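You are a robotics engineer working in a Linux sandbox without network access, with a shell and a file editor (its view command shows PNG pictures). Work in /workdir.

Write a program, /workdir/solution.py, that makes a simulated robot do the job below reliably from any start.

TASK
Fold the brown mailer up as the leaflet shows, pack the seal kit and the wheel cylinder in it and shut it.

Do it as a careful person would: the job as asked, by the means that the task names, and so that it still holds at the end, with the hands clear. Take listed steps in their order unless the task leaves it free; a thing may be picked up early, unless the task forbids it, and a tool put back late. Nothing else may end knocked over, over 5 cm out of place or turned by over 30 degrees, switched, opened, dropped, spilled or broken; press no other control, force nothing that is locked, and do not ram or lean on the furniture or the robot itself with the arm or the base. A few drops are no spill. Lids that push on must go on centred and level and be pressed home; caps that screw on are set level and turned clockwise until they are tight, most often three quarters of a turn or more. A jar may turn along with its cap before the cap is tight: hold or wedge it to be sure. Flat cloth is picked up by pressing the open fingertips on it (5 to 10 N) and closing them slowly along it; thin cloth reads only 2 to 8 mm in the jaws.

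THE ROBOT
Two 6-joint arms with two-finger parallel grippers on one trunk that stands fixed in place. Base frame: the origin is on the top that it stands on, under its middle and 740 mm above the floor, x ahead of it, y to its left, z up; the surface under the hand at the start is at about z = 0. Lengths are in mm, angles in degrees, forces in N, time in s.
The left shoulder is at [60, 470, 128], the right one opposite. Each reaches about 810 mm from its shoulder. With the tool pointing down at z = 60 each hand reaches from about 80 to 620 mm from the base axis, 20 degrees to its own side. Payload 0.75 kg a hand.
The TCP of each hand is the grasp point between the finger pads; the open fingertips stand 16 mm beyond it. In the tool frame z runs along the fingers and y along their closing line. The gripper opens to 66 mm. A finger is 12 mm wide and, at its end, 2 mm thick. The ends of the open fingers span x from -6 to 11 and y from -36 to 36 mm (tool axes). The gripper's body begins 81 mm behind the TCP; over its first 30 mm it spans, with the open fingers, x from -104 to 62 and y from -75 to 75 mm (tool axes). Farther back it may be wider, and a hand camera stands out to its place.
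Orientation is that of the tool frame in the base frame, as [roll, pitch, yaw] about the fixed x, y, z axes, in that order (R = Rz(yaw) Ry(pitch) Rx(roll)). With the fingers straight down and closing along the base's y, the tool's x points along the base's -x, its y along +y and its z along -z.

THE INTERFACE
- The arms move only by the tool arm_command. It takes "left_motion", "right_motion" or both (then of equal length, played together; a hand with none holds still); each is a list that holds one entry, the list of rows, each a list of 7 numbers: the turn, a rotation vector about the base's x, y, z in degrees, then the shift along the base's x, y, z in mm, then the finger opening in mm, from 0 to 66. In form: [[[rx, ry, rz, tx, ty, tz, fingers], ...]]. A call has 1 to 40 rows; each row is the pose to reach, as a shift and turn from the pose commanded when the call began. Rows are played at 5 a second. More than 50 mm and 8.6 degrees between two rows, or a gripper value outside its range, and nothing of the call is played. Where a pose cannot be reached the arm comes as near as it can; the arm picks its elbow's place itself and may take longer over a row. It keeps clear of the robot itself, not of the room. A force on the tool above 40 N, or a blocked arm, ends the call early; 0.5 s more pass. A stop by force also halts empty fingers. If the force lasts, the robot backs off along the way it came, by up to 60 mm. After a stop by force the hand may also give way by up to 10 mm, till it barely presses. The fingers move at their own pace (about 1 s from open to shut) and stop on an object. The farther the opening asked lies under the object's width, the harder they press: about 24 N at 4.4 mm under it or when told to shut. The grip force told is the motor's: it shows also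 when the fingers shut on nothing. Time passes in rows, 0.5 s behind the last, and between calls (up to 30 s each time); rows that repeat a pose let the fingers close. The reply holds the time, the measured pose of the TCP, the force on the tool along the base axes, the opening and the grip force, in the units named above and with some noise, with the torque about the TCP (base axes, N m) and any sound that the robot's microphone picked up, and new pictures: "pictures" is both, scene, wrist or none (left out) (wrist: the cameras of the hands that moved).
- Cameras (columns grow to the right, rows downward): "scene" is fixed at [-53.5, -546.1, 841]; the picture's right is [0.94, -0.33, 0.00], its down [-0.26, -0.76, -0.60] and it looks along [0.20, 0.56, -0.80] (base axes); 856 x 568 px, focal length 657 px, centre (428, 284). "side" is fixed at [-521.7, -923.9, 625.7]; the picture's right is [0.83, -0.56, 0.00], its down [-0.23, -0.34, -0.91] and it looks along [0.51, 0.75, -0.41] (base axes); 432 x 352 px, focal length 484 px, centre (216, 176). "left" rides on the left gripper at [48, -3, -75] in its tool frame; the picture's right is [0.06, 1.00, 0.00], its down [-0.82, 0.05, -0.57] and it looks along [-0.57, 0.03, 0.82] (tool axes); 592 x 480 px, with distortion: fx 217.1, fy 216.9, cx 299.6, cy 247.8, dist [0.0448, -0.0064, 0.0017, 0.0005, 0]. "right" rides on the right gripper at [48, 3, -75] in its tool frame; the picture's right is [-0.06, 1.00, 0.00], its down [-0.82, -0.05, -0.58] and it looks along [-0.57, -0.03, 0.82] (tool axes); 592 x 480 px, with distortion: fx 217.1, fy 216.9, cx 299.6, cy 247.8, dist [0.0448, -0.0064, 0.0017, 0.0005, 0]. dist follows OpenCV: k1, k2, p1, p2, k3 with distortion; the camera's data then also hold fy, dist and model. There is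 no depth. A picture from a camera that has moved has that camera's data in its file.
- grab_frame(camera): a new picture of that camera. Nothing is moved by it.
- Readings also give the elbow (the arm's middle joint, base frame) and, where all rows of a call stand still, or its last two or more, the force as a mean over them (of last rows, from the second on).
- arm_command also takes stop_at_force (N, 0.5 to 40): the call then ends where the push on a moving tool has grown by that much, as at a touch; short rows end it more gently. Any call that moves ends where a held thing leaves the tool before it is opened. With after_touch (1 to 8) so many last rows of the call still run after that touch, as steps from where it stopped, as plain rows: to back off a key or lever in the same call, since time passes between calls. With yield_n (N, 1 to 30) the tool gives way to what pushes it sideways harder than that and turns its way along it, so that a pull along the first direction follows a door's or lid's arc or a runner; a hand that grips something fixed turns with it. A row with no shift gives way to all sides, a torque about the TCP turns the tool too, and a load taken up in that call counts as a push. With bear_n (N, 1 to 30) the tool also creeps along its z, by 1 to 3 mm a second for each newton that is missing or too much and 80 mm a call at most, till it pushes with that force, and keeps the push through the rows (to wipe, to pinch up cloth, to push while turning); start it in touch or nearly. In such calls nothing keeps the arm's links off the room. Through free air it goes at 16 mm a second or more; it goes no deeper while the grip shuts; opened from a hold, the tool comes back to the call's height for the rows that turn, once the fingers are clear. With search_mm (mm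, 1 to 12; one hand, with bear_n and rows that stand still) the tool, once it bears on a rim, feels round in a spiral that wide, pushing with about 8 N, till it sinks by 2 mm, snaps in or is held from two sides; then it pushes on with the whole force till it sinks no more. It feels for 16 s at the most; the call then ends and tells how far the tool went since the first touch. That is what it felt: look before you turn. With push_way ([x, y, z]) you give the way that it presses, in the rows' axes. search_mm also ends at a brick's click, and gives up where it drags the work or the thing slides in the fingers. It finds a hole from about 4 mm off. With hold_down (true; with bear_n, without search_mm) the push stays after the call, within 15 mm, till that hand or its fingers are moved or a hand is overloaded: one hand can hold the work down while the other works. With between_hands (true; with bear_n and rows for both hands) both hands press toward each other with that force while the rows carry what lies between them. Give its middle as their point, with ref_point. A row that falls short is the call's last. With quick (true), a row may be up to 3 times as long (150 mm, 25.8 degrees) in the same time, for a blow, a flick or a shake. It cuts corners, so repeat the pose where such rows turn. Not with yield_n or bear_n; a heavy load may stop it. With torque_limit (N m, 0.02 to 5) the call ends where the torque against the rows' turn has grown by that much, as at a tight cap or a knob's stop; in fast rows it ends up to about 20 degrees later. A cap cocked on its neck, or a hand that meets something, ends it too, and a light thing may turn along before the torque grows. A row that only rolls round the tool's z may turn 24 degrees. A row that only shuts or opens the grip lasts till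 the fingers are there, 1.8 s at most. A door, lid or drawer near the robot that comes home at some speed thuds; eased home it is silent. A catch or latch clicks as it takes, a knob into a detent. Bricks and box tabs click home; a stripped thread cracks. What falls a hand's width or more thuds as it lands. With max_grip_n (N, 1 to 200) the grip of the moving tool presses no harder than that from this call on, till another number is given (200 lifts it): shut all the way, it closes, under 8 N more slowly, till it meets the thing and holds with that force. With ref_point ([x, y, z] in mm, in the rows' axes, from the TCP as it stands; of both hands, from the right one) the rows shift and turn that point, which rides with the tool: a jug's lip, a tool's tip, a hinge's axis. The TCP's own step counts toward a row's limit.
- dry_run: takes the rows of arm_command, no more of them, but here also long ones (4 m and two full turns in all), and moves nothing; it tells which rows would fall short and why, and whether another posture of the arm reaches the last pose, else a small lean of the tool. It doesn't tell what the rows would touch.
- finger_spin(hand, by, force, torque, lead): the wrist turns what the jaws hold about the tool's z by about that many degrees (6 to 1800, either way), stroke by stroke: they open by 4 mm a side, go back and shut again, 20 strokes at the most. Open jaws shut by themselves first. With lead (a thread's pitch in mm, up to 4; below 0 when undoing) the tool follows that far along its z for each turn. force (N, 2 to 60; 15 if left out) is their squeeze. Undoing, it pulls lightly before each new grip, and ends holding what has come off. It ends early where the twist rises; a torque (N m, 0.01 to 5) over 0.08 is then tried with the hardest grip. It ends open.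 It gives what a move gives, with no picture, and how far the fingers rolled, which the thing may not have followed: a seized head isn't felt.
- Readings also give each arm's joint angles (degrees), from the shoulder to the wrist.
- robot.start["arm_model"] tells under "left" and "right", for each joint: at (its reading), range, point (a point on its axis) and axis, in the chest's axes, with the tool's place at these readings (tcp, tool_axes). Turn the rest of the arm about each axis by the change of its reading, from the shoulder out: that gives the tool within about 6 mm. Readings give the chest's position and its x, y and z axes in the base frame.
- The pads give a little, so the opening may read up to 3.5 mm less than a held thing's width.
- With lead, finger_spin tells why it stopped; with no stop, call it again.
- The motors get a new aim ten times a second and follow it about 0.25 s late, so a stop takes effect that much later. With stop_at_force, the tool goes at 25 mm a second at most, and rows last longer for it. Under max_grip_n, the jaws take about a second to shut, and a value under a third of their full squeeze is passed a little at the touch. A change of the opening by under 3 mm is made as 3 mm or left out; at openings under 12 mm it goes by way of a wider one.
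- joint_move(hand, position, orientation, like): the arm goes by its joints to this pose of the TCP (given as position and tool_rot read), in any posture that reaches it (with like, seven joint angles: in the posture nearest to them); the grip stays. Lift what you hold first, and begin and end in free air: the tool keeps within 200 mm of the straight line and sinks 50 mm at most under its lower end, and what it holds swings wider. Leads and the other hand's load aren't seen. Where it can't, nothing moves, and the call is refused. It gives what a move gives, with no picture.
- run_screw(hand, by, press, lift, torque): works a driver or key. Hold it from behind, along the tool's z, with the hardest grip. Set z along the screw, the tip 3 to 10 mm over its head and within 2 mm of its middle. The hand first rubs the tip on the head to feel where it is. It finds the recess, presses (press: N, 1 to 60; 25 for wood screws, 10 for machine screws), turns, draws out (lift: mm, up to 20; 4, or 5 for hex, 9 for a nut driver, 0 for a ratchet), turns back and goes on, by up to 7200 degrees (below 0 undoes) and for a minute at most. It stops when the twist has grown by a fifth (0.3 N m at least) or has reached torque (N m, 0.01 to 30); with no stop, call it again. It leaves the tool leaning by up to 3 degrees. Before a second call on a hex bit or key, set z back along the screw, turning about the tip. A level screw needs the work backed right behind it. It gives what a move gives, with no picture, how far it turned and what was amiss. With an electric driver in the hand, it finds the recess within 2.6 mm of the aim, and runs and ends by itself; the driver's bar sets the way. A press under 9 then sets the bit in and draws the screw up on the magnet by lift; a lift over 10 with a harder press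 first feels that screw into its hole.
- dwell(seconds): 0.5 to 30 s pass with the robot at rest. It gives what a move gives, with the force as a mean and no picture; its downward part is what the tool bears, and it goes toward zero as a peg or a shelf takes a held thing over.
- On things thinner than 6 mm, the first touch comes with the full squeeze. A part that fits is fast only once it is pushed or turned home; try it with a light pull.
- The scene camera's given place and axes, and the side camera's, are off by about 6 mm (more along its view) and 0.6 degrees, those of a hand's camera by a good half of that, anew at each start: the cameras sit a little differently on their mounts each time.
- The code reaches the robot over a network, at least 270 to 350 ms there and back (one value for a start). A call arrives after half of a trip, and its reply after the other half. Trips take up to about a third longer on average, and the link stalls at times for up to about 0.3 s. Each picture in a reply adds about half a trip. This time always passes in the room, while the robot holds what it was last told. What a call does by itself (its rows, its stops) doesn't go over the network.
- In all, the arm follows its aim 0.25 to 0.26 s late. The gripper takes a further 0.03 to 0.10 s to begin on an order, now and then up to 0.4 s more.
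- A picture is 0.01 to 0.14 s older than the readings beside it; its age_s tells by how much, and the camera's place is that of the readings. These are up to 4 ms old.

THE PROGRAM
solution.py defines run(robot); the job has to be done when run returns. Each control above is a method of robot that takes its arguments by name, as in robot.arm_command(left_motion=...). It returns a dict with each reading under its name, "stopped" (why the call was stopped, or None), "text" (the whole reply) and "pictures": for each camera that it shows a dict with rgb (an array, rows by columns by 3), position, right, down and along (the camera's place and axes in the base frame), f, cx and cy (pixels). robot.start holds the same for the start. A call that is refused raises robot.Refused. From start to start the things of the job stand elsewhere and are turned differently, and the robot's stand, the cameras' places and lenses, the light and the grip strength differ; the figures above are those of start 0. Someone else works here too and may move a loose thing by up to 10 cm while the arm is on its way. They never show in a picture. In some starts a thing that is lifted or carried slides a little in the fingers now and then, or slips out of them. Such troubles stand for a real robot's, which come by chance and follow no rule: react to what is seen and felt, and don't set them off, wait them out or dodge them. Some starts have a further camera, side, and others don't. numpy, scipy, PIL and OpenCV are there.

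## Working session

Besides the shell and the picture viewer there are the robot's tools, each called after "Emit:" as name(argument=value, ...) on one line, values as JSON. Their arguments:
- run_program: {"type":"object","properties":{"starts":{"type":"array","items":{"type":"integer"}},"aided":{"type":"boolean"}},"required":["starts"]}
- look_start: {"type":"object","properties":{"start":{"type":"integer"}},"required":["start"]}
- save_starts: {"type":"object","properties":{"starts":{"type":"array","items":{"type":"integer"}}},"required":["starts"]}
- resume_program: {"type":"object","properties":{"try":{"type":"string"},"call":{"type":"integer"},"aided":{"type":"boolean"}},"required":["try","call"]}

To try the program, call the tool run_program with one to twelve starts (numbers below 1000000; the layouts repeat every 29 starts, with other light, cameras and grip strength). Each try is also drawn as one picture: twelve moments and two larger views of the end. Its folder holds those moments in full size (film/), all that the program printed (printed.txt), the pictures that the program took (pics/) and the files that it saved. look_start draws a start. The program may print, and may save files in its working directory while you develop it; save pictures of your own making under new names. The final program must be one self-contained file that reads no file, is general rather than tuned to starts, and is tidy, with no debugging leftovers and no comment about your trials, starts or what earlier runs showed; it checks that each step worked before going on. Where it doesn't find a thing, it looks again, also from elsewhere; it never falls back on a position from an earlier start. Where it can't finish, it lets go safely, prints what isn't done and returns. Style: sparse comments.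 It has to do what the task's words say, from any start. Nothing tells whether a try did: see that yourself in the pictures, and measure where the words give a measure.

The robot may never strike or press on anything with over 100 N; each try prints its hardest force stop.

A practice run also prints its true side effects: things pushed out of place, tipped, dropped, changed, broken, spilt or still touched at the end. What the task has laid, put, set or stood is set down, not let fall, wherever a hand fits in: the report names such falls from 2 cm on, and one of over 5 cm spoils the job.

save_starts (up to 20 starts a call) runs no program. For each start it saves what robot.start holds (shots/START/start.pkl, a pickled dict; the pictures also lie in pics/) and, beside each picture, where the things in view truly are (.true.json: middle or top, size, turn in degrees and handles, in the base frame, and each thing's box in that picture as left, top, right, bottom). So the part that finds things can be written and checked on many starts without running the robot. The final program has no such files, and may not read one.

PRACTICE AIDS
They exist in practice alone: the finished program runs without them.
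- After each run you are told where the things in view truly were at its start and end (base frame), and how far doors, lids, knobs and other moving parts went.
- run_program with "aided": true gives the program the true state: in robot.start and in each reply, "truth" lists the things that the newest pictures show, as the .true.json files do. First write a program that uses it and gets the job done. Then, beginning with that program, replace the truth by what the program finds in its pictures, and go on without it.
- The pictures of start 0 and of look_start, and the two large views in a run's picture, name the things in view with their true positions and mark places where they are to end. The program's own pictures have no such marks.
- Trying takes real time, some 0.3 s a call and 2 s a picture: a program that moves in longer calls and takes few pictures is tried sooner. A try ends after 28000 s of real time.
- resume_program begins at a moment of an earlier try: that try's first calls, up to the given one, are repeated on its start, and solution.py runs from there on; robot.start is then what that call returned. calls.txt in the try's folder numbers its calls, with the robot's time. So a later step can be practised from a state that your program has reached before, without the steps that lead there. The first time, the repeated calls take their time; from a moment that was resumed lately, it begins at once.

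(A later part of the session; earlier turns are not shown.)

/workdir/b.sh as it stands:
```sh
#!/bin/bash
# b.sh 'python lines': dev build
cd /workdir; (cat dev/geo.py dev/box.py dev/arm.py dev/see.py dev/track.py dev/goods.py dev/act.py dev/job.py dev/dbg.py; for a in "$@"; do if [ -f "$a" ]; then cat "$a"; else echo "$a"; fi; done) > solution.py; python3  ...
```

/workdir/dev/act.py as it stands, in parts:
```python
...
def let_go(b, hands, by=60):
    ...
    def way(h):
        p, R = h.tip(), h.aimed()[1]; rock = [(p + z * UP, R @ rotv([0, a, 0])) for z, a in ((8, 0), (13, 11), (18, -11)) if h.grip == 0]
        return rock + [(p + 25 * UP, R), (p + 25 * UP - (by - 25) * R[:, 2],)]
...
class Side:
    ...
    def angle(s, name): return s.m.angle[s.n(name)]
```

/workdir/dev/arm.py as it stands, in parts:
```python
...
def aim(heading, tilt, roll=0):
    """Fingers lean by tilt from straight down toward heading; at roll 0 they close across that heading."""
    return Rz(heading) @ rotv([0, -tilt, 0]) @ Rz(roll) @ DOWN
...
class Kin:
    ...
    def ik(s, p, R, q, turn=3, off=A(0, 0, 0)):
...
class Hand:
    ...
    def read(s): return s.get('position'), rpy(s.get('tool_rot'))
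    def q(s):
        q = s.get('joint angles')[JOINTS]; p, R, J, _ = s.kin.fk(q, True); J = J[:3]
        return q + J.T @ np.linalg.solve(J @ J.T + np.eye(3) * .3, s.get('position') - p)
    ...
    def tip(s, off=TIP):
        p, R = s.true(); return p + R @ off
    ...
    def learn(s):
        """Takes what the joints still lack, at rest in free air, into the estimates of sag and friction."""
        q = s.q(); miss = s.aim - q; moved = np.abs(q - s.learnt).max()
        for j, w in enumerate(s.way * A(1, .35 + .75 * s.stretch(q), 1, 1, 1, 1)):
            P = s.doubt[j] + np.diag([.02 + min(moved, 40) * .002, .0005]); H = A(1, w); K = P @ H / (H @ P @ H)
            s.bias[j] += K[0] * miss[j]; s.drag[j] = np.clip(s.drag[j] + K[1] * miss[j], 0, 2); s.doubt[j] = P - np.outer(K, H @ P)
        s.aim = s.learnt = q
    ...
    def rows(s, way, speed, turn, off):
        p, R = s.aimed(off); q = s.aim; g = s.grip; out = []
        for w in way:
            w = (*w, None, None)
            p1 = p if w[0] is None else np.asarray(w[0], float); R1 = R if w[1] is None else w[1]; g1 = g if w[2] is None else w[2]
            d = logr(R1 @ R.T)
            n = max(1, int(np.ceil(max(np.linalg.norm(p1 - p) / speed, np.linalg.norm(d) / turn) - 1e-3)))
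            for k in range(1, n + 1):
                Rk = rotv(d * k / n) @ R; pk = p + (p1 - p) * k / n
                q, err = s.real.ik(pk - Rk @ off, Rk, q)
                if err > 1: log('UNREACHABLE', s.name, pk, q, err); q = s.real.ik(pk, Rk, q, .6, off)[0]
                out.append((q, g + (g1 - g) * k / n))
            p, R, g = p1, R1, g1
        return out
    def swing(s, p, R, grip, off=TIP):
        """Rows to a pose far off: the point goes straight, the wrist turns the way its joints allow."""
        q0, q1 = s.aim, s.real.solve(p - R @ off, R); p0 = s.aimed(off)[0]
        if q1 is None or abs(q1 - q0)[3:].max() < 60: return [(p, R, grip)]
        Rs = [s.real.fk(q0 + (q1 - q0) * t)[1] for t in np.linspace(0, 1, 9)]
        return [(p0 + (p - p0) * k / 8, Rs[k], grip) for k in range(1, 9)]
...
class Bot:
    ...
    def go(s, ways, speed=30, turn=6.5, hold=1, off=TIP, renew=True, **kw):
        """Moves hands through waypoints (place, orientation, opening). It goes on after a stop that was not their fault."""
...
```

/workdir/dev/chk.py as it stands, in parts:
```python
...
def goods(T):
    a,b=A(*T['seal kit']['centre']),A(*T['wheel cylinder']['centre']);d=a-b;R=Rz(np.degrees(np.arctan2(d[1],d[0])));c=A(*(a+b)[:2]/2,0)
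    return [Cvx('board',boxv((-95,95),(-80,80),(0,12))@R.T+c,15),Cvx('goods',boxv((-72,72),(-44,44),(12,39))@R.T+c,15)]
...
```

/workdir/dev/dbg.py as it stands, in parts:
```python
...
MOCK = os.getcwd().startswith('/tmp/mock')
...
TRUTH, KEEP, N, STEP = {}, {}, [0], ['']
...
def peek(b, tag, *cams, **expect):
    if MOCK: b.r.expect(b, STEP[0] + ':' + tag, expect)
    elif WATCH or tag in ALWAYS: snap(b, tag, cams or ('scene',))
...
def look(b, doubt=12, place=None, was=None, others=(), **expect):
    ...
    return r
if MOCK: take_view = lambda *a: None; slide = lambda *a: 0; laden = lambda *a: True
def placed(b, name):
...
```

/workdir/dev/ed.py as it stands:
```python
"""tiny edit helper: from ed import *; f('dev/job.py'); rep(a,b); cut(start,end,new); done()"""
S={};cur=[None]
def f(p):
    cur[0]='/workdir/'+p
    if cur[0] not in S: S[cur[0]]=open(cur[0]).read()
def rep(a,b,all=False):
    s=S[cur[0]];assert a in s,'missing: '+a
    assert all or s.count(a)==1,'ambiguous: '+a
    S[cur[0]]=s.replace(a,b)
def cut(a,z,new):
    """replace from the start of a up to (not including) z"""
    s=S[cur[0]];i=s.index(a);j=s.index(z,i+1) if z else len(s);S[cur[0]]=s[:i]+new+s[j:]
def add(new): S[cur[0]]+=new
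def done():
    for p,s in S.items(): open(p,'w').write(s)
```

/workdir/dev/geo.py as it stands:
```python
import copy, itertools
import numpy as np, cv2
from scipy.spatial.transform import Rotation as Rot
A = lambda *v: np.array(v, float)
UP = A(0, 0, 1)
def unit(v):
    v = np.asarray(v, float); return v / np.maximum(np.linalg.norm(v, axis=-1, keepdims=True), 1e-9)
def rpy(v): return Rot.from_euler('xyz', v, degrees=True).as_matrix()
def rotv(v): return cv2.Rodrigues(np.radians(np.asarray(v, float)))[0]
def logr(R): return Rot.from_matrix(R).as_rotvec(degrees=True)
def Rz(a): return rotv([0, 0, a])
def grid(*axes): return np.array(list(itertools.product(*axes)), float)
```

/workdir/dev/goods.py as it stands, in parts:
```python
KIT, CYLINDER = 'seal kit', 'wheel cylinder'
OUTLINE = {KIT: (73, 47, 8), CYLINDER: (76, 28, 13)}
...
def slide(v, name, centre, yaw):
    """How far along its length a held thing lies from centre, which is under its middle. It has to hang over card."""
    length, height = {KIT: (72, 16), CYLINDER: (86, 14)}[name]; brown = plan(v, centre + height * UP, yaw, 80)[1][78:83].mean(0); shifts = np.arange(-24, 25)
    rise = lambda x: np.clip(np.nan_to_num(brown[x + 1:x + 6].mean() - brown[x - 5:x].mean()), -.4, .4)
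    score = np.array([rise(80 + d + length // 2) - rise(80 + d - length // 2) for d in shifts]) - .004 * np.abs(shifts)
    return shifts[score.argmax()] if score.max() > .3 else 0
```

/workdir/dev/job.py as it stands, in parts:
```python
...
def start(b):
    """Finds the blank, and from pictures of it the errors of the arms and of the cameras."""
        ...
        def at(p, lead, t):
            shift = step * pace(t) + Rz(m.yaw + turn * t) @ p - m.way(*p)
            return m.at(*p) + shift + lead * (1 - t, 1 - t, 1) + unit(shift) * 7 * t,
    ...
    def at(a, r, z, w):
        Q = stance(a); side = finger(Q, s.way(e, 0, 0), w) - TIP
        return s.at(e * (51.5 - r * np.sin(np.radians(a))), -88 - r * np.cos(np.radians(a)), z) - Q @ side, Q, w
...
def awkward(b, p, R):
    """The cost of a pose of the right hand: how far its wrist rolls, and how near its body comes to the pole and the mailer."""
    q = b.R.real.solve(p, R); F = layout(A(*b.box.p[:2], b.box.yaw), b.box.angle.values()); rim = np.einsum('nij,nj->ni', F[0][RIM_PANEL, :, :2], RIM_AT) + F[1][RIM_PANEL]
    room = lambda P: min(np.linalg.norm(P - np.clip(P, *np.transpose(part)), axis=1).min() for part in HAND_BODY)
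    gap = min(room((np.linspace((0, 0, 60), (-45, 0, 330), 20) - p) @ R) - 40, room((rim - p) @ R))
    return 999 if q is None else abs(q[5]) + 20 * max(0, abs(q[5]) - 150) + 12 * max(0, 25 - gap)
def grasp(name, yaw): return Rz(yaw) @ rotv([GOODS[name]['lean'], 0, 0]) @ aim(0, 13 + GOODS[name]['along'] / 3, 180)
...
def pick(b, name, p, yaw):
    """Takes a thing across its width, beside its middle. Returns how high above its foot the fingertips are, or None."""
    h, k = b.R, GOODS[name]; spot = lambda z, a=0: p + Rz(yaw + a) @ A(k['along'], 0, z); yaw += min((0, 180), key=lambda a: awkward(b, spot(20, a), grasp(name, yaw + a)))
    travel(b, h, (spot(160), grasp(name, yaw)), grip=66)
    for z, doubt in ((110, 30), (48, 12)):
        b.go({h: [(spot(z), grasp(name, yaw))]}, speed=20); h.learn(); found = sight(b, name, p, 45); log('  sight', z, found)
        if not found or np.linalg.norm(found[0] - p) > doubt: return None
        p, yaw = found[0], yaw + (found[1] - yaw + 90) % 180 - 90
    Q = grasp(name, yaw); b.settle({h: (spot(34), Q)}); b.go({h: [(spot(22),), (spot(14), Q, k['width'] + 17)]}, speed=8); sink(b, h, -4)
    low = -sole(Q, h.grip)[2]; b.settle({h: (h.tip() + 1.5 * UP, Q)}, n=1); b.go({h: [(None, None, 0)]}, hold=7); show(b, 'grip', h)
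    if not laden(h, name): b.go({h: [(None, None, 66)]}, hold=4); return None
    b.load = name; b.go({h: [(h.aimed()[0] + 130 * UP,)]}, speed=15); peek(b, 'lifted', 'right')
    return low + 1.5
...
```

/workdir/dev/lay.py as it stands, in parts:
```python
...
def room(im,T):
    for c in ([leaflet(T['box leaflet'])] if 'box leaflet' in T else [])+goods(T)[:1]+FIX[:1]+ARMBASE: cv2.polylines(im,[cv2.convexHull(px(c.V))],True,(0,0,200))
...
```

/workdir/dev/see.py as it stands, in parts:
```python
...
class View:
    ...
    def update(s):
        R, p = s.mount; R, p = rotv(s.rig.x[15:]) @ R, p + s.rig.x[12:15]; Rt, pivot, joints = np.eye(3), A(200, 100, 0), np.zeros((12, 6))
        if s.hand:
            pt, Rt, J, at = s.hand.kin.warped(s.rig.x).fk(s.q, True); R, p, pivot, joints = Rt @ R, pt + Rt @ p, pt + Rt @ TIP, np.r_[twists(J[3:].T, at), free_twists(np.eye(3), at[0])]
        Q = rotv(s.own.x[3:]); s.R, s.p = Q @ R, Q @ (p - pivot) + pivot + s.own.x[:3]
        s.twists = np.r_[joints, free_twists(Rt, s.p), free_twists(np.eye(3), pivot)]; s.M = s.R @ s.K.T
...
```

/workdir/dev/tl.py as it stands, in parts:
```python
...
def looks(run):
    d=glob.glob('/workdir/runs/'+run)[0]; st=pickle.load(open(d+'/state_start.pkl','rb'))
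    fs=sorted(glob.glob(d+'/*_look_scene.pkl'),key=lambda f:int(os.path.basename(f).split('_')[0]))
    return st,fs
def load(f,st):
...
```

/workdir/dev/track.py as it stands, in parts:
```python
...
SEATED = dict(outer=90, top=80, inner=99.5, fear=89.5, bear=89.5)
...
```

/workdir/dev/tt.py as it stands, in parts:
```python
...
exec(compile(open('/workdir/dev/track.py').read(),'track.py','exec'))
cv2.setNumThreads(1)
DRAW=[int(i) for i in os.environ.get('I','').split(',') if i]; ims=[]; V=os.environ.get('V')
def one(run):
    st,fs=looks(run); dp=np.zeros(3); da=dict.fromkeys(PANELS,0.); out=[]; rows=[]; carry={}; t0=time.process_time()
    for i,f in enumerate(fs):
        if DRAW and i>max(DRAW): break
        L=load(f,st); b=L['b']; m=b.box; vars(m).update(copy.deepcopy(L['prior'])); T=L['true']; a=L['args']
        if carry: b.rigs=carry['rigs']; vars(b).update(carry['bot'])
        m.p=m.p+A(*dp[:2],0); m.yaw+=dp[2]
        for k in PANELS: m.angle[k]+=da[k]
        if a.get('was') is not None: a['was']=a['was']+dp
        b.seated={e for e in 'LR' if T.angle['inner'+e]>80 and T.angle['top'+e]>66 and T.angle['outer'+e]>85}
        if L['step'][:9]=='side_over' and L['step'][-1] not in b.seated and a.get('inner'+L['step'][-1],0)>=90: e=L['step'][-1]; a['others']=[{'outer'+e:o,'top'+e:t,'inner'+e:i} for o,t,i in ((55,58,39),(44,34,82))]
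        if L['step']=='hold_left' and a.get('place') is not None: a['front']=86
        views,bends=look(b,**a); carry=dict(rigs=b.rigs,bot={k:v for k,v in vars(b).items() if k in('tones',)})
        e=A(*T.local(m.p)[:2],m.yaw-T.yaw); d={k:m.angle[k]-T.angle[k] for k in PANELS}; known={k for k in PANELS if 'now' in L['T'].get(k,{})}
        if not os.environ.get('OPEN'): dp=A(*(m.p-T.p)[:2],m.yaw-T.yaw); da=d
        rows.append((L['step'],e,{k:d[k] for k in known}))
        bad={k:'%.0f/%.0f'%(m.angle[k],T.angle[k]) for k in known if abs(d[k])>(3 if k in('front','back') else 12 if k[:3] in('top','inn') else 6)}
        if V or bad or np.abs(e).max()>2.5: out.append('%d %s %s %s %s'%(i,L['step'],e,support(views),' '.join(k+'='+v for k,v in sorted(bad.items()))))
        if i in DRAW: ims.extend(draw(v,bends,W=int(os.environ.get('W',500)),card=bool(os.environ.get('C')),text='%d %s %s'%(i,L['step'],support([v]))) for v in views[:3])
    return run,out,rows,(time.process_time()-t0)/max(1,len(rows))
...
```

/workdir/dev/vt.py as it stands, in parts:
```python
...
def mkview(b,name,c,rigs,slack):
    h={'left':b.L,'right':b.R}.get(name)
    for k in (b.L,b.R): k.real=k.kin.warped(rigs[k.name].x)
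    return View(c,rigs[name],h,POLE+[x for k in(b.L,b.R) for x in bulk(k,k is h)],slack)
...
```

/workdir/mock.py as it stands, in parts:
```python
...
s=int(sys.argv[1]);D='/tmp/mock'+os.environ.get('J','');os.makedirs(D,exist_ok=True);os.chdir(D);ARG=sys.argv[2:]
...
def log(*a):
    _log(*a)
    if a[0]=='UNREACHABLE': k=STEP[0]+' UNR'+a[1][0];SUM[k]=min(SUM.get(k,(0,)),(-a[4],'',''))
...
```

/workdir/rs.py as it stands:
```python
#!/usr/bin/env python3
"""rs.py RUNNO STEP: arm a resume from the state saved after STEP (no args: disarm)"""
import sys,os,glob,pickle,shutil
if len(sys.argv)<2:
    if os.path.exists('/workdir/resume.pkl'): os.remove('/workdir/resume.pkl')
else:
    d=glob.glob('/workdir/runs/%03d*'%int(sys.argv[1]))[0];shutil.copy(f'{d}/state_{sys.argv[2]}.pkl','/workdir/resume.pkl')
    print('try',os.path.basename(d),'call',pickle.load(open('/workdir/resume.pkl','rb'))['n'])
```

```bash
cd /workdir; cat > /tmp/onlypack.py <<'EOF'
def setup(b):
    m = b.box; peek(b, 'x'); m.p, m.yaw = A(268, 56, 0), 0.; m.angle.update(front=89, back=89, lid=-13, tuck=16, **{k + e: a for e in 'LR' for k, a in SEATED.items()})
    b.go({b.L: b.L.swing(m.at(-40, 230, 190), m.aim(-90, 20, 0), 0), b.R: b.R.swing(m.at(-60, -20, 140), m.aim(136, 12, -198), 66)})
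    b.r.worst = {}
STEPS = [STEPS[0], (setup, '', {}), (pack, '', {})]
EOF
./b.sh /tmp/onlypack.py; for k in $(seq 0 28); do echo $k; done | xargs -P 2 -I{} sh -c 'echo {} $(J={} OWN=1 SUM=1 ./mock.py {} | grep -v "^left" | tr "\n" " " | sed "s/mock ok//; s/maxstep.*//; s/  */ /g")' | sort -n; ./b.sh
```

```text
0 pack rfix -43(bracket/armbase); pack UNRr -592; pack rwp -7; pack rlow -410(cam/table) right [ 27. -98. 30. -37. -104. -174.] [174. 68. 176. 174. 124. 131.]
1 pack UNRr -410; pack rwp -10; pack rfix -43(body/armbase); pack rlow -422(block/table) right [-174. -17. 31. -174. -104. -174.] [174. 68. 176. 43. 122. 131.]
2 pack UNRr -401; pack rwp -8; pack rfix -43(body/armbase); pack rlow -286(body/table) right [-174. -82. 27. -174. -18. -139.] [103. 68. 176. 174. 124. 174.]
3 pack rfix -43(forearm/armbase); pack rlow -489(cam/table); pack UNRr -411 right [-174. -25. 4. -129. 22. -162.] [107. 68. 153. 73. 124. 169.]
4 pack UNRr -402; pack rwp -9; pack rfix -43(body/armbase); pack rlow -181(forearm/table) right [ 50. -102. 30. -174. -104. -174.] [174. 68. 176. 43. 120. 136.]
5 pack UNRr -592; pack rwp -4; pack rfix -43(finger/armbase); pack rlow -352(body/table) right [-126. -102. 4. -174. 6. -174.] [174. 68. 176. 174. 124. 131.]
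6 pack UNRr -529; pack rwp -8; pack rlow -582(block/table) right [-174. -46. 23. -38. -104. -174.] [174. 68. 176. 174. 124. 174.]
7 pack UNRr -413; pack rwp -4; pack rfix -43(block/armbase); pack rlow -510(body/table) right [ 29. -34. 4. -174. -104. -174.] [174. 68. 176. 59. 111. 131.]
8 pack UNRr -375; pack rwp 3; pack rfix -43(forearm/armbase); pack rlow -553(rail/table) right [-174. -102. 4. -174. 13. -174.] [ 93. 68. 176. 97. 124. 174.]
9 right [ 7. -15. 28. -38. 24. -111.] [ 82. 48. 128. 43. 108. 131.]
10 pack UNRr -591; pack rwp -10; pack rfix -43(body/armbase); pack rlow -217(block/table) right [-165. -27. 30. -174. -104. -174.] [174. 68. 152. 174. 122. 174.]
11 pack rfix 18(block/polefoot) right [ 7. -16. 31. -38. 24. -114.] [ 91. 46. 128. 43. 108. 131.]
12 pack UNRr -357; pack rfix -43(body/armbase); pack rlow -432(body/table); pack rwp 1 right [-109. -25. 10. -174. -79. -174.] [149. 68. 176. 51. 124. 131.]
13 pack UNRr -592; pack rwp -9; pack rfix -43(bracket/armbase); pack rlow -304(body/table) right [-174. -33. 29. -174. -104. -174.] [174. 68. 176. 174. 124. 174.]
14 pack UNRr -221; pack rwp -8; pack rfix -41(body/armbase); pack rlow -532(cam/table) right [ 5. -102. 30. -37. -104. -174.] [174. 64. 176. 174. 124. 136.]
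15 pack UNRr -402; pack rwp -10; pack rfix -43(body/armbase); pack rlow -352(block/table) right [ 50. -48. 30. -174. -104. -147.] [174. 68. 176. 43. 123. 174.]
16 pack UNRr -410; pack rwp -7; pack rfix -42(body/armbase); pack rlow -502(body/table) right [ -97. -102. 4. -174. -104. -174.] [174. 68. 176. 43. 124. 174.]
17 pack rfix -43(bracket/armbase); pack UNRr -407; pack rwp 1; pack rlow -256(body/table) right [-127. -61. 30. -174. -104. -174.] [174. 68. 176. 43. 122. 131.]
18 right [ 50. -31. 32. -37. 23. -108.] [ 81. 46. 140. 43. 105. 131.]
19 pack UNRr -407; pack rwp -10; pack rfix -43(body/armbase); pack rlow -430(rail/table) right [ -86. -61. 31. -174. -104. -174.] [174. 68. 172. 174. 113. 131.]
20 pack rfix -43(rail/armbase); pack UNRr -403; pack rwp -6; pack rlow -176(forearm/table) right [ -3. -38. 29. -174. -104. -174.] [174. 68. 176. 43. 114. 146.]
21 pack UNRr -359; pack rwp -3; pack rfix -43(bracket/armbase); pack rlow -517(block/table) right [-174. -69. 30. -174. 7. -146.] [ 81. 68. 176. 43. 124. 131.]
22 pack UNRr -400; pack rwp -10; pack rfix -43(forearm/armbase); pack rlow -472(block/table) right [ 50. -56. 30. -174. -104. -147.] [174. 68. 176. 174. 117. 131.]
23 pack UNRr -412; pack rwp -7; pack rfix -43(body/armbase); pack rlow -616(rail/table) right [ 50. -25. 29. -37. -104. -174.] [174. 68. 176. 145. 116. 131.]
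24 pack UNRr -406; pack rfix -37(cam/armbase); pack rlow -423(body/table); pack rwp -5 right [-174. -21. 30. -174. -24. -115.] [143. 68. 176. 43. 124. 174.]
25 pack UNRr -411; pack rfix -43(bracket/armbase); pack rlow -316(block/table) right [-159. -102. 31. -174. 18. -174.] [104. 68. 176. 73. 124. 174.]
26 right [ 7. -25. 25. -38. 24. -124.] [109. 51. 141. 43. 105. 131.]
27 pack UNRr -277; pack rwp -5; pack rfix -43(body/armbase); pack rlow -234(rail/table); pack rway 5(body/wingR) right [ 50. -102. 4. -75. 5. -174.] [174. 68. 176. 174. 124. 131.]
28 pack rfix -43(bracket/armbase); pack UNRr -592; pack rwp -9; pack rlow -600(cam/table) right [ -67. -26. 30. -174. -62. -174.] [174. 68. 176. 77. 124. 131.]solution.py:85: RuntimeWarning: divide by zero encountered in scalar divide
  q = np.clip(q + d * min(1, 15 / np.abs(d).max()), *s.range.T)
solution.py:85: RuntimeWarning: divide by zero encountered in scalar divide
  q = np.clip(q + d * min(1, 15 / np.abs(d).max()), *s.range.T)
solution.py:85: RuntimeWarning: divide by zero encountered in scalar divide
  q = np.clip(q + d * min(1, 15 / np.abs(d).max()), *s.range.T)
solution.py:85: RuntimeWarning: divide by zero encountered in scalar divide
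  q = np.clip(q + d * min(1, 15 / np.abs(d).max()), *s.range.T)
solution.py:85: RuntimeWarning: divide by zero encountered in scalar divide
  q = np.clip(q + d * min(1, 15 / np.abs(d).max()), *s.range.T)
solution.py:85: RuntimeWarning: divide by zero encountered in scalar divide
  q = np.clip(q + d * min(1, 15 / np.abs(d).max()), *s.range.T)
```

```bash
cd /workdir/dev; cat > x9.py <<'EOF'
from tl import *
exec(open('/workdir/dev/goods.py').read())
for run in ('080_start58','080_start51'):
    st,fs=looks(run); num=lambda f:int(os.path.basename(f).split('_')[0])
    for f0,name in zip(sorted(glob.glob('/workdir/runs/%s/*_lifted_right.pkl'%run),key=num),OUTLINE):
        f=[f for f in fs if num(f)>num(f0)][0]; L=load(f,st); b=L['b']; v=mkview(b,'right',L['pics']['right'],b.rigs,(1,1)); t=L['T'][name]
        c=A(*t['centre'][:2],t['foot_top_z'][0]); yaw=L['true'].yaw; c=c+Rz(t['yaw'])@A(0,6.5*(name!=KIT),0)
        print(run,name,(b.R.tip()-c)@Rz(yaw),[int(slide(v,name,c+Rz(yaw)@A(d,0,z),yaw)) for d,z in ((0,0),(10,0),(-10,0),(0,4),(0,-4))])
EOF
python3 x9.py
```

```text
080_start58 seal kit [ 5.5 -1.   2.7] [0, -9, 9, 2, -2]
080_start58 wheel cylinder [15.8 -0.3  5.8] [0, -9, 10, 1, -2]
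080_start51 seal kit [ 3.8 -1.2  2.1] [-1, -11, 6, 0, -4]
080_start51 wheel cylinder [13.4 -0.3  6.3] [-5, -15, 5, -1, -4]
```

```bash
cd /workdir; ./b.sh /tmp/onlypack.py; for k in 6 0 27; do OWN=1 SUM=1 ./mock.py $k >/dev/null 2>&1; grep -n -m1 -B4 -A1 UNREA /tmp/mock/log.txt | cut -c1-200; done; ./b.sh
```

```text
15-  sight 48 [array([  52.9, -234.7,   12. ]), -115.0]
16-  sank [  46.2 -254.5  -12.3] lag -8.2 -7.7 [-0.9 -0.4 -0.4]
17-86 grip r tip [-221.1 -315.2  -18.2] err [ 0.6 -4.7 -7.4] F [-1. -0. -0.] w 0.0
18-  slide 0
19:UNREACHABLE right [ 144.6 -452.6   41.7] [-160.5  -61.5  173.2 -173.5 -103.5 -160.1] 13.870701937421813
20-UNREACHABLE right [ 152.  -423.9   43.9] [-152.7  -62.1  175.  -173.5 -103.5 -153.6] 28.79733738542143
15-  sight 48 [array([ 102.2, -216.2,   12. ]), 164.0]
16-  sank [ 116.3 -224.7   -8.9] lag -4.5 -4.3 [0.3 0.3 0.1]
17-86 grip r tip [-153.8 -285.3  -12.8] err [-2.1 -4.6 -5.4] F [0. 0. 0.] w 0.0
18-  slide 0
19:UNREACHABLE right [ -12.6 -644.4 -136.9] [  65.  -102.5  176.5    2.4  124.3 -117.6] 136.1010362937625
20-UNREACHABLE right [  -1.9 -618.1 -129. ] [  76.8 -102.5  176.5    6.2  120.1 -103.9] 124.60979961827533
15-  sight 48 [array([  57.3, -202.6,   12. ]), -104.0]
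16-  sank [  53.7 -223.1  -10.7] lag -6.5 -6.2 [ 0.4 -0.9 -1.7]
17-86 grip r tip [-213.6 -284.7  -16.9] err [ 0.7 -5.6 -7.6] F [ 0. -1. -2.] w 0.0
18-  slide 0
19:UNREACHABLE right [ -27.2 -724.9 -152.9] [  91.7 -102.5  176.5   11.6  124.5  -67.6] 177.7447987639173
20-UNREACHABLE right [ -17.1 -698.5 -145.2] [  72.3 -102.5  176.5    2.   124.5  -91. ] 153.12853858279243
```

```bash
cd /workdir; cat > /tmp/dg.py <<'EOF'
_go = Bot.go
def go2(s, ways, **k):
    r = _go(s, ways, **k); h = s.R
    if STEP[0] == 'pack': log('go', h.aim, h.aim - h.q(), h.bias, h.drag)
    return r
Bot.go = go2
EOF
./b.sh /tmp/onlypack.py /tmp/dg.py; OWN=1 SUM=1 ./mock.py 0 >/dev/null 2>&1; grep -n -m1 -B42 UNREA /tmp/mock/log.txt | cut -c1-170 | sed 's/  */ /g' | awk 'NR<14 || NR>30'; ./b.sh
```

```text
63- PLACED seal kit (array([-191., -358., 20.]), 164.0, 0)
64-go [ 73. 35.9 46. -13.8 93.7 -108.4] [ -0.2 5.8 -12.1 -0. 7.2 -0.8] [ -6.9 6.7 -27. 7. 25.3 -12. ] [0.5 1.3 0.4 0.1 0.2 0.1]
65-go [ 63.6 -4.2 95.3 -0. 88.9 -26.4] [-0.6 0.6 -1.9 1.1 1.2 0. ] [ -6.9 6.7 -27. 7. 25.3 -12. ] [0.5 1.3 0.4 0.1 0.2 0.1]
66- seek wheel cylinder [array([ 102.2, -216.2, 12. ]), 164.0]
67-go [ 95.4 -23.7 124.3 -22.4 76.3 -61.9] [-0.9 0.6 -1.9 0.8 1.4 -1. ] [ -6.9 6.7 -27. 7. 25.3 -12. ] [0.5 1.3 0.4 0.1 0.2 0.1]
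68-go [ 95.4 -20.8 132. -23.8 66.6 -57.6] [-0.8 0.4 -1.7 0.8 1.4 -1.1] [ -6.9 6.7 -27. 7. 25.3 -12. ] [0.5 1.3 0.4 0.1 0.2 0.1]
69- sight 110 [array([ 102.2, -216.2, 12. ]), 164.0]
70-go [ 95.4 -14.1 139.6 -27.4 53.7 -50.4] [-0.7 0.1 -1.4 1. 1.3 -1.2] [ -7.6 7.2 -28.7 7.8 26.7 -13.1] [0.4 1.3 0.4 0.1 0.2 0.1]
71- sight 48 [array([ 102.2, -216.2, 12. ]), 164.0]
72-go [ 95.4 -12. 141. -28.6 50.6 -48.4] [-0.7 0.1 -1.4 1. 1.3 -1.3] [ -8.2 7.3 -30.1 8.7 28. -14.3] [0.5 1.3 0.4 0.1 0.2 0.1]
73-go [ 95.4 -12. 141. -28.6 50.6 -48.4] [-0.7 0.2 -1.4 1. 1.4 -1.2] [ -8.9 7.4 -31.6 9.7 29.3 -15.5] [0.6 1.3 0.5 0.1 0.1 0. ]
74-go [ 95.4 -12. 141. -28.6 50.6 -48.4] [-0.7 0.2 -1.5 0.9 1.4 -1.2] [ -9.5 7.6 -32.6 10.4 30.3 -16.4] [0.6 1.3 0.9 0.4 0.5 0.4]
75-go [ 95.4 -8.8 142.8 -30.8 46.3 -45.1] [-0.6 0. -1.3 1. 1.3 -1.3] [ -9.5 7.6 -32.6 10.4 30.3 -16.4] [0.6 1.3 0.9 0.4 0.5 0.4]
93- sank [ 116.3 -224.7 -8.9] lag -4.5 -4.3 [0.3 0.3 0.1]
94-go [ 96. -3. 145.7 -36. 39.2 -37.4] [-0.6 -0.4 -1.2 1.1 1.2 -1.4] [-10.1 7.4 -33.7 11.4 31.4 -17.7] [0.6 1.3 0.7 0.2 0.4 0.2]
95-go [ 96. -3. 145.7 -36. 39.2 -37.4] [-0.6 -0.4 -1.2 1.1 1.2 -1.4] [-10.1 7.4 -33.7 11.4 31.4 -17.7] [0.6 1.3 0.7 0.2 0.4 0.2]
96-86 grip r tip [-153.8 -285.3 -12.8] err [-2.1 -4.6 -5.4] F [0. 0. 0.] w 0.0
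97-go [ 96. -21.5 132.5 -23.8 67.1 -57.1] [-0.8 0.5 -1.9 0.8 1.5 -0.8] [-10.1 7.4 -33.7 11.4 31.4 -17.7] [0.6 1.3 0.7 0.2 0.4 0.2]
98-go [ 96.5 -23.4 130.4 -23.2 70.9 -58.3] [-0.8 0.6 -1.9 0.8 1.5 -0.8] [-10.1 7.4 -33.7 11.4 31.4 -17.7] [0.6 1.3 0.7 0.2 0.4 0.2]
99-go [ 72.6 26.2 72.4 -15.8 65.3 -100.8] [-0.2 2.4 -5.5 0.3 4. -0.3] [-10.1 7.4 -33.7 11.4 31.4 -17.7] [0.6 1.3 0.7 0.2 0.4 0.2]
100-go [ 73.5 41.5 51.8 -15.5 70.6 -101.4] [ -0.1 5.9 -12.6 0.2 7.6 -0.5] [-10.1 7.4 -33.7 11.4 31.4 -17.7] [0.6 1.3 0.7 0.2 0.4 0.2]
101-go [ 73.5 41.6 52.5 -15.6 69.8 -101.2] [ -0.1 11.8 -24.5 0.1 13.6 -0.8] [-10.3 12.8 -45.5 11.6 38.6 -18.2] [0.6 1.7 1.4 0.3 0.8 0.2]
102-go [ 73.5 41.6 52.5 -15.6 69.8 -101.2] [ -0.1 32.2 -65.9 -0.3 34.5 -2.1] [-10.4 24.6 -69.8 11.7 52.1 -19. ] [0.6 1.7 1.7 0.3 0.9 0.2]
103-go [ 73.5 41.6 52.5 -15.6 69.8 -101.2] [ -0.2 95.5 -194.7 -2. 100. -5.4] [ -10.6 57.6 -135.3 11.5 86.4 -21.1] [0.6 0.8 2. 0.3 1.1 0.2]
104- slide 0
105:UNREACHABLE right [ -12.6 -644.4 -136.9] [ 65. -102.5 176.5 2.4 124.3 -117.6] 136.1010362937625
```

```bash
cd /workdir/dev; python3 - <<'EOF'
from ed import *
f('dev/dbg.py')
rep("if MOCK: take_view =","if MOCK: Hand.learn = lambda s: None; take_view =")
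f('dev/arm.py')
rep("s.bias[j] += K[0] * miss[j];","s.bias[j] = np.clip(s.bias[j] + K[0] * miss[j], -3, 3);")
rep("""                q, err = s.real.ik(pk - Rk @ off, Rk, q)
                if err > 1: log('UNREACHABLE', s.name, pk, q, err); q = s.real.ik(pk, Rk, q, .6, off)[0]
""","""                last = q; q, err = s.real.ik(pk - Rk @ off, Rk, q)
                if err > 1: log('UNREACHABLE', s.name, pk, q, err); q, err = s.real.ik(pk, Rk, last, .6, off)
                if err > 20 or np.abs(q - last).max() > 60: raise Blocked
""")
rep("q = np.clip(q + d * min(1, 15 / np.abs(d).max()), *s.range.T)","q = np.clip(q + d * 15 / max(15, np.abs(d).max()), *s.range.T)")
done()
EOF
cd ..; ./b.sh /tmp/onlypack.py; for k in $(seq 0 28); do echo $k; done | xargs -P 2 -I{} sh -c 'echo {} $(J={} OWN=1 SUM=1 ./mock.py {} | grep -v "^left" | tr "\n" " " | sed "s/mock ok//; s/maxstep.*//; s/  */ /g")' | sort -n; ./b.sh
```

```text
0 pack rfix 15(rail/armbase) right [ 46. -34. 40. -39. 23. -108.] [102. 46. 154. 43. 99. 131.]
1 right [ 50. -16. 41. -37. 22. -108.] [ 81. 46. 131. 43. 99. 131.]
2 right [ 50. -16. 40. -37. 22. -108.] [106. 46. 130. 43. 99. 131.]
3 right [ 50. -24. 40. -38. 22. -162.] [101. 46. 145. 43. 102. 131.]
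4 right [ 50. -22. 40. -37. 22. -108.] [ 81. 46. 143. 43. 99. 131.]
5 right [ 50. -16. 39. -37. 22. -109.] [100. 46. 135. 43. 101. 131.]
6 right [ 50. -18. 36. -38. 22. -108.] [ 95. 46. 138. 43. 104. 131.]
7 right [ 50. -27. 39. -43. 22. -109.] [108. 46. 147. 43. 103. 131.]
8 right [ 50. -16. 41. -37. 22. -108.] [ 96. 46. 129. 43. 100. 131.]
9 right [ 7. -16. 40. -38. 24. -108.] [ 82. 47. 129. 43. 99. 131.]
10 right [ 50. -22. 40. -37. 23. -108.] [ 90. 46. 142. 43. 99. 131.]
11 pack rfix 16(block/polefoot) right [ 7. -16. 40. -38. 24. -108.] [ 95. 47. 128. 43. 100. 131.]
12 right [ 50. -19. 40. -37. 22. -108.] [ 85. 46. 140. 43. 100. 131.]
13 right [ 50. -29. 40. -39. 23. -108.] [ 97. 46. 150. 43. 99. 131.]
14 right [ 50. -17. 40. -37. 23. -108.] [ 97. 46. 137. 43. 99. 131.]
15 right [ 50. -16. 39. -37. 23. -108.] [ 87. 46. 129. 43. 101. 131.]
16 right [ 50. -16. 40. -37. 22. -108.] [ 96. 46. 137. 43. 98. 131.]
17 pack rfix 14(block/polefoot) right [ 50. -16. 40. -37. 23. -108.] [ 99. 46. 129. 43. 99. 131.]
18 right [ 50. -23. 39. -37. 23. -109.] [ 81. 46. 144. 43. 104. 131.]
19 right [ 50. -25. 33. -43. 22. -108.] [ 96. 46. 146. 43. 105. 131.]
20 pack rfix 10(rail/armbase) right [ 46. -36. 40. -39. 23. -108.] [ 97. 46. 156. 43. 99. 131.]
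21 right [ 50. -20. 40. -37. 22. -108.] [ 81. 46. 140. 43. 101. 131.]
22 right [ 50. -16. 40. -37. 22. -108.] [ 81. 46. 129. 43. 98. 131.]
23 right [ 50. -16. 40. -37. 23. -108.] [ 81. 46. 137. 43. 99. 131.]
24 right [ 50. -16. 40. -37. 22. -108.] [ 96. 46. 129. 43. 101. 131.]
25 right [ 50. -20. 40. -38. 23. -108.] [ 82. 46. 141. 43. 100. 131.]
26 right [ 7. -22. 41. -38. 24. -108.] [109. 47. 142. 43. 98. 131.]
27 right [ 50. -16. 40. -37. 22. -108.] [ 96. 46. 129. 43. 99. 131.]
28 right [ 50. -36. 40. -40. 23. -108.] [100. 46. 157. 43. 99. 131.]
```

```bash
cd /workdir; grep -nE "^(ring|FIX|ARMBASE|BODY)" dev/chk.py | cut -c1-420
```

```text
18:BODY=[Cvx('rail',boxv((-33,25),(-75,75),(-105,-75))),Cvx('cam',boxv((25,62),(-9,9),(-95,-72))),Cvx('block',boxv((-115,-55),(-22,22),(-148,-92))),
21:ring=lambda r,c:[(c[0]+r*np.cos(a),c[1]+r*np.sin(a),c[2]) for a in np.arange(8)*np.pi/4]
22:FIX=[Cvx('polefoot',ring(50,(0,0,4))+ring(45,(0,0,60))+ring(30,(-5,0,100))),Cvx('pole',ring(22,(-5,0,90))+ring(22,(-100,0,650)),15)]
23:ARMBASE=[Cvx('armbase',ring(105,(60,y,4))+ring(65,(60,y,90))) for y in(470,-470)]
```

```bash
cd /workdir/dev; python3 - <<'EOF'
from ed import *
f('dev/job.py')
rep("    gap = min(room((np.linspace((0, 0, 60), (-45, 0, 330), 20) - p) @ R) - 40, room((rim - p) @ R))\n",
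"    gap = min(room((P - p) @ R) - r for P, r in ((np.linspace((0, 0, 50), (-45, 0, 330), 20), 46), (b.R.kin.point[0] * grid([1], [1], (.3, .7, 1)), 75), (rim, 0)))\n")
rep("12 * max(0, 25 - gap)","12 * max(0, 30 - gap)")
rep("awkward(b, spot(20, a)","awkward(b, spot(24, a)")
rep("how near its body comes to the pole and the mailer","how near its body comes to the pole, the arm's foot and the mailer")
done()
EOF
cd ..; python3 -c "
import pickle;s=pickle.load(open('shots/0/start.pkl','rb'));print(s['arm_model']['right']['point'][:2])"; ./b.sh /tmp/onlypack.py; for k in 0 11 17 20 28 13 3; do echo $k; done | xargs -P 2 -I{} sh -c 'echo {} $(J={} OWN=1 SUM=1 ./mock.py {} | grep -v "^left" | tr "\n" " " | sed "s/mock ok//; s/maxstep.*//; s/  */ /g")' | sort -n; ./b.sh
```

```text
[[60.0, -470.0, -48.0], [60.0, -470.0, 0.0]]
0 pack rfix 15(rail/armbase) right [ 46. -34. 40. -39. 23. -108.] [102. 46. 154. 43. 99. 131.]
3 right [ 50. -24. 40. -38. 22. -162.] [101. 46. 145. 43. 102. 131.]
11 pack rfix 16(block/polefoot) right [ 7. -16. 40. -38. 24. -108.] [ 95. 47. 128. 43. 100. 131.]
13 right [ 50. -29. 40. -39. 23. -108.] [ 97. 46. 150. 43. 99. 131.]
17 pack rfix 14(block/polefoot) right [ 50. -16. 40. -37. 23. -108.] [ 99. 46. 129. 43. 99. 131.]
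20 pack rfix 10(rail/armbase) right [ 46. -36. 40. -39. 23. -108.] [ 97. 46. 156. 43. 99. 131.]
28 right [ 50. -36. 40. -40. 23. -108.] [100. 46. 157. 43. 99. 131.]
```

```bash
cd /workdir/dev; python3 - <<'EOF'
from ed import *
f('dev/tt.py')
rep("cv2.setNumThreads(1)","""cv2.setNumThreads(1); log=lambda *a:None; _fit=fit; LAST=[]
def fit(views,x,bends,before): LAST[:]=views,bends; return _fit(views,x,bends,before)""")
rep("        views,bends=look(b,**a); carry","        try: look(b,**a)\n        except Lost: out.append('%d LOST'%i)\n        views,bends=LAST; carry")
done()
EOF
N=8 python3 tt.py '080_start58' '080_start51'; cd ..; SUM=1 ./mock.py 6 | head -3; ./rs.py
```

```text
== 080_start58 57 looks, 0.44 s each, 2 flagged
   39 ear_fL [-0.9 -0.3  0.3] (274, 290) bearL=87/66
   56 close [-0.2 -0.5 -0.3] (318, 336) wingR=89/95
== 080_start51 75 looks, 0.62 s each, 18 flagged
   4 LOST
   4 turn1 [-9.9 17.4  8.1] (91, 191) 
   5 LOST
   5 turn1 [-4.4 99.8 28.1] (45, 209) 
   6 LOST
   6 turn1 [ -7.2 110.6  35.1] (44, 194) bearR=-0/6
   7 LOST
   7 turn1 [-10.1 111.5  36.1] (30, 190) bearR=-0/6
pose p50 [0.8 0.7 0.4] p95 [2.2 2.9 0.9] max [ 10.1 111.5  36.1]
front 1.0/2.7/4 back 0.4/1.5/3 lid 0.9/2.2/4 tuck 0.4/2.5/4 fearL 0.5/3.0/4 bearL 0.6/2.6/21 wingL 0.5/2.5/5 outerL 0.4/0.7/2 topL 0.5/1.9/6 innerL 0.7/1.8/7 fearR 0.5/4.4/13 bearR 0.3/3.1/7 wingR 0.9/3.7/6 outerR 0.4/1.6/4 topR 0.5/4.8/6 innerR 0.6/4.6/7
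mock ok
flips lwp 6; flips lfix 20(rail/polefoot); back_over lway 2(tip/tuck); back_over hh 20(rail/block); turn2 rlow -1(cam/table); front_over lfix 11(block/pole); ear_b2R hh 12(cam/rail); ear_fR rwp 4; side_overR hh 17(cam/rail); ear_b2L hh 18(rail/cam); side_overL hh 18(rail/cam); wingL rway 5(rail/tuck)
turn1 r l11:-3; back_up l l2:-4,l14:-4,l24:-2,l27:1,l10:3; back_over l l14:-15,l24:-1; turn2 r l11:-6; front_up r l11:0; hold_left r l11:-4,g22:5; ear_b1R r l11:-8,g22:4; ear_fR r g22:0; back_uprightR r l11:-12; wingR r l4:3
```

```bash
cd /workdir; sed -i 's/((8, 0), (13, 11), (18, -11))/((8, 0), (14, 16), (21, -3))/' dev/act.py; ./b.sh; SUM=1 ./mock.py 6 | sed -n 1,2p
```

```text
mock ok
flips lwp 6; flips lfix 20(rail/polefoot); back_over lway 2(tip/tuck); back_over hh 20(rail/block); front_over lfix 11(block/pole); ear_b2R hh 12(cam/rail); ear_fR rwp 4; side_overR hh 17(cam/rail); ear_b2L hh 18(rail/cam); side_overL hh 18(rail/cam); wingL rway 5(rail/tuck)
```

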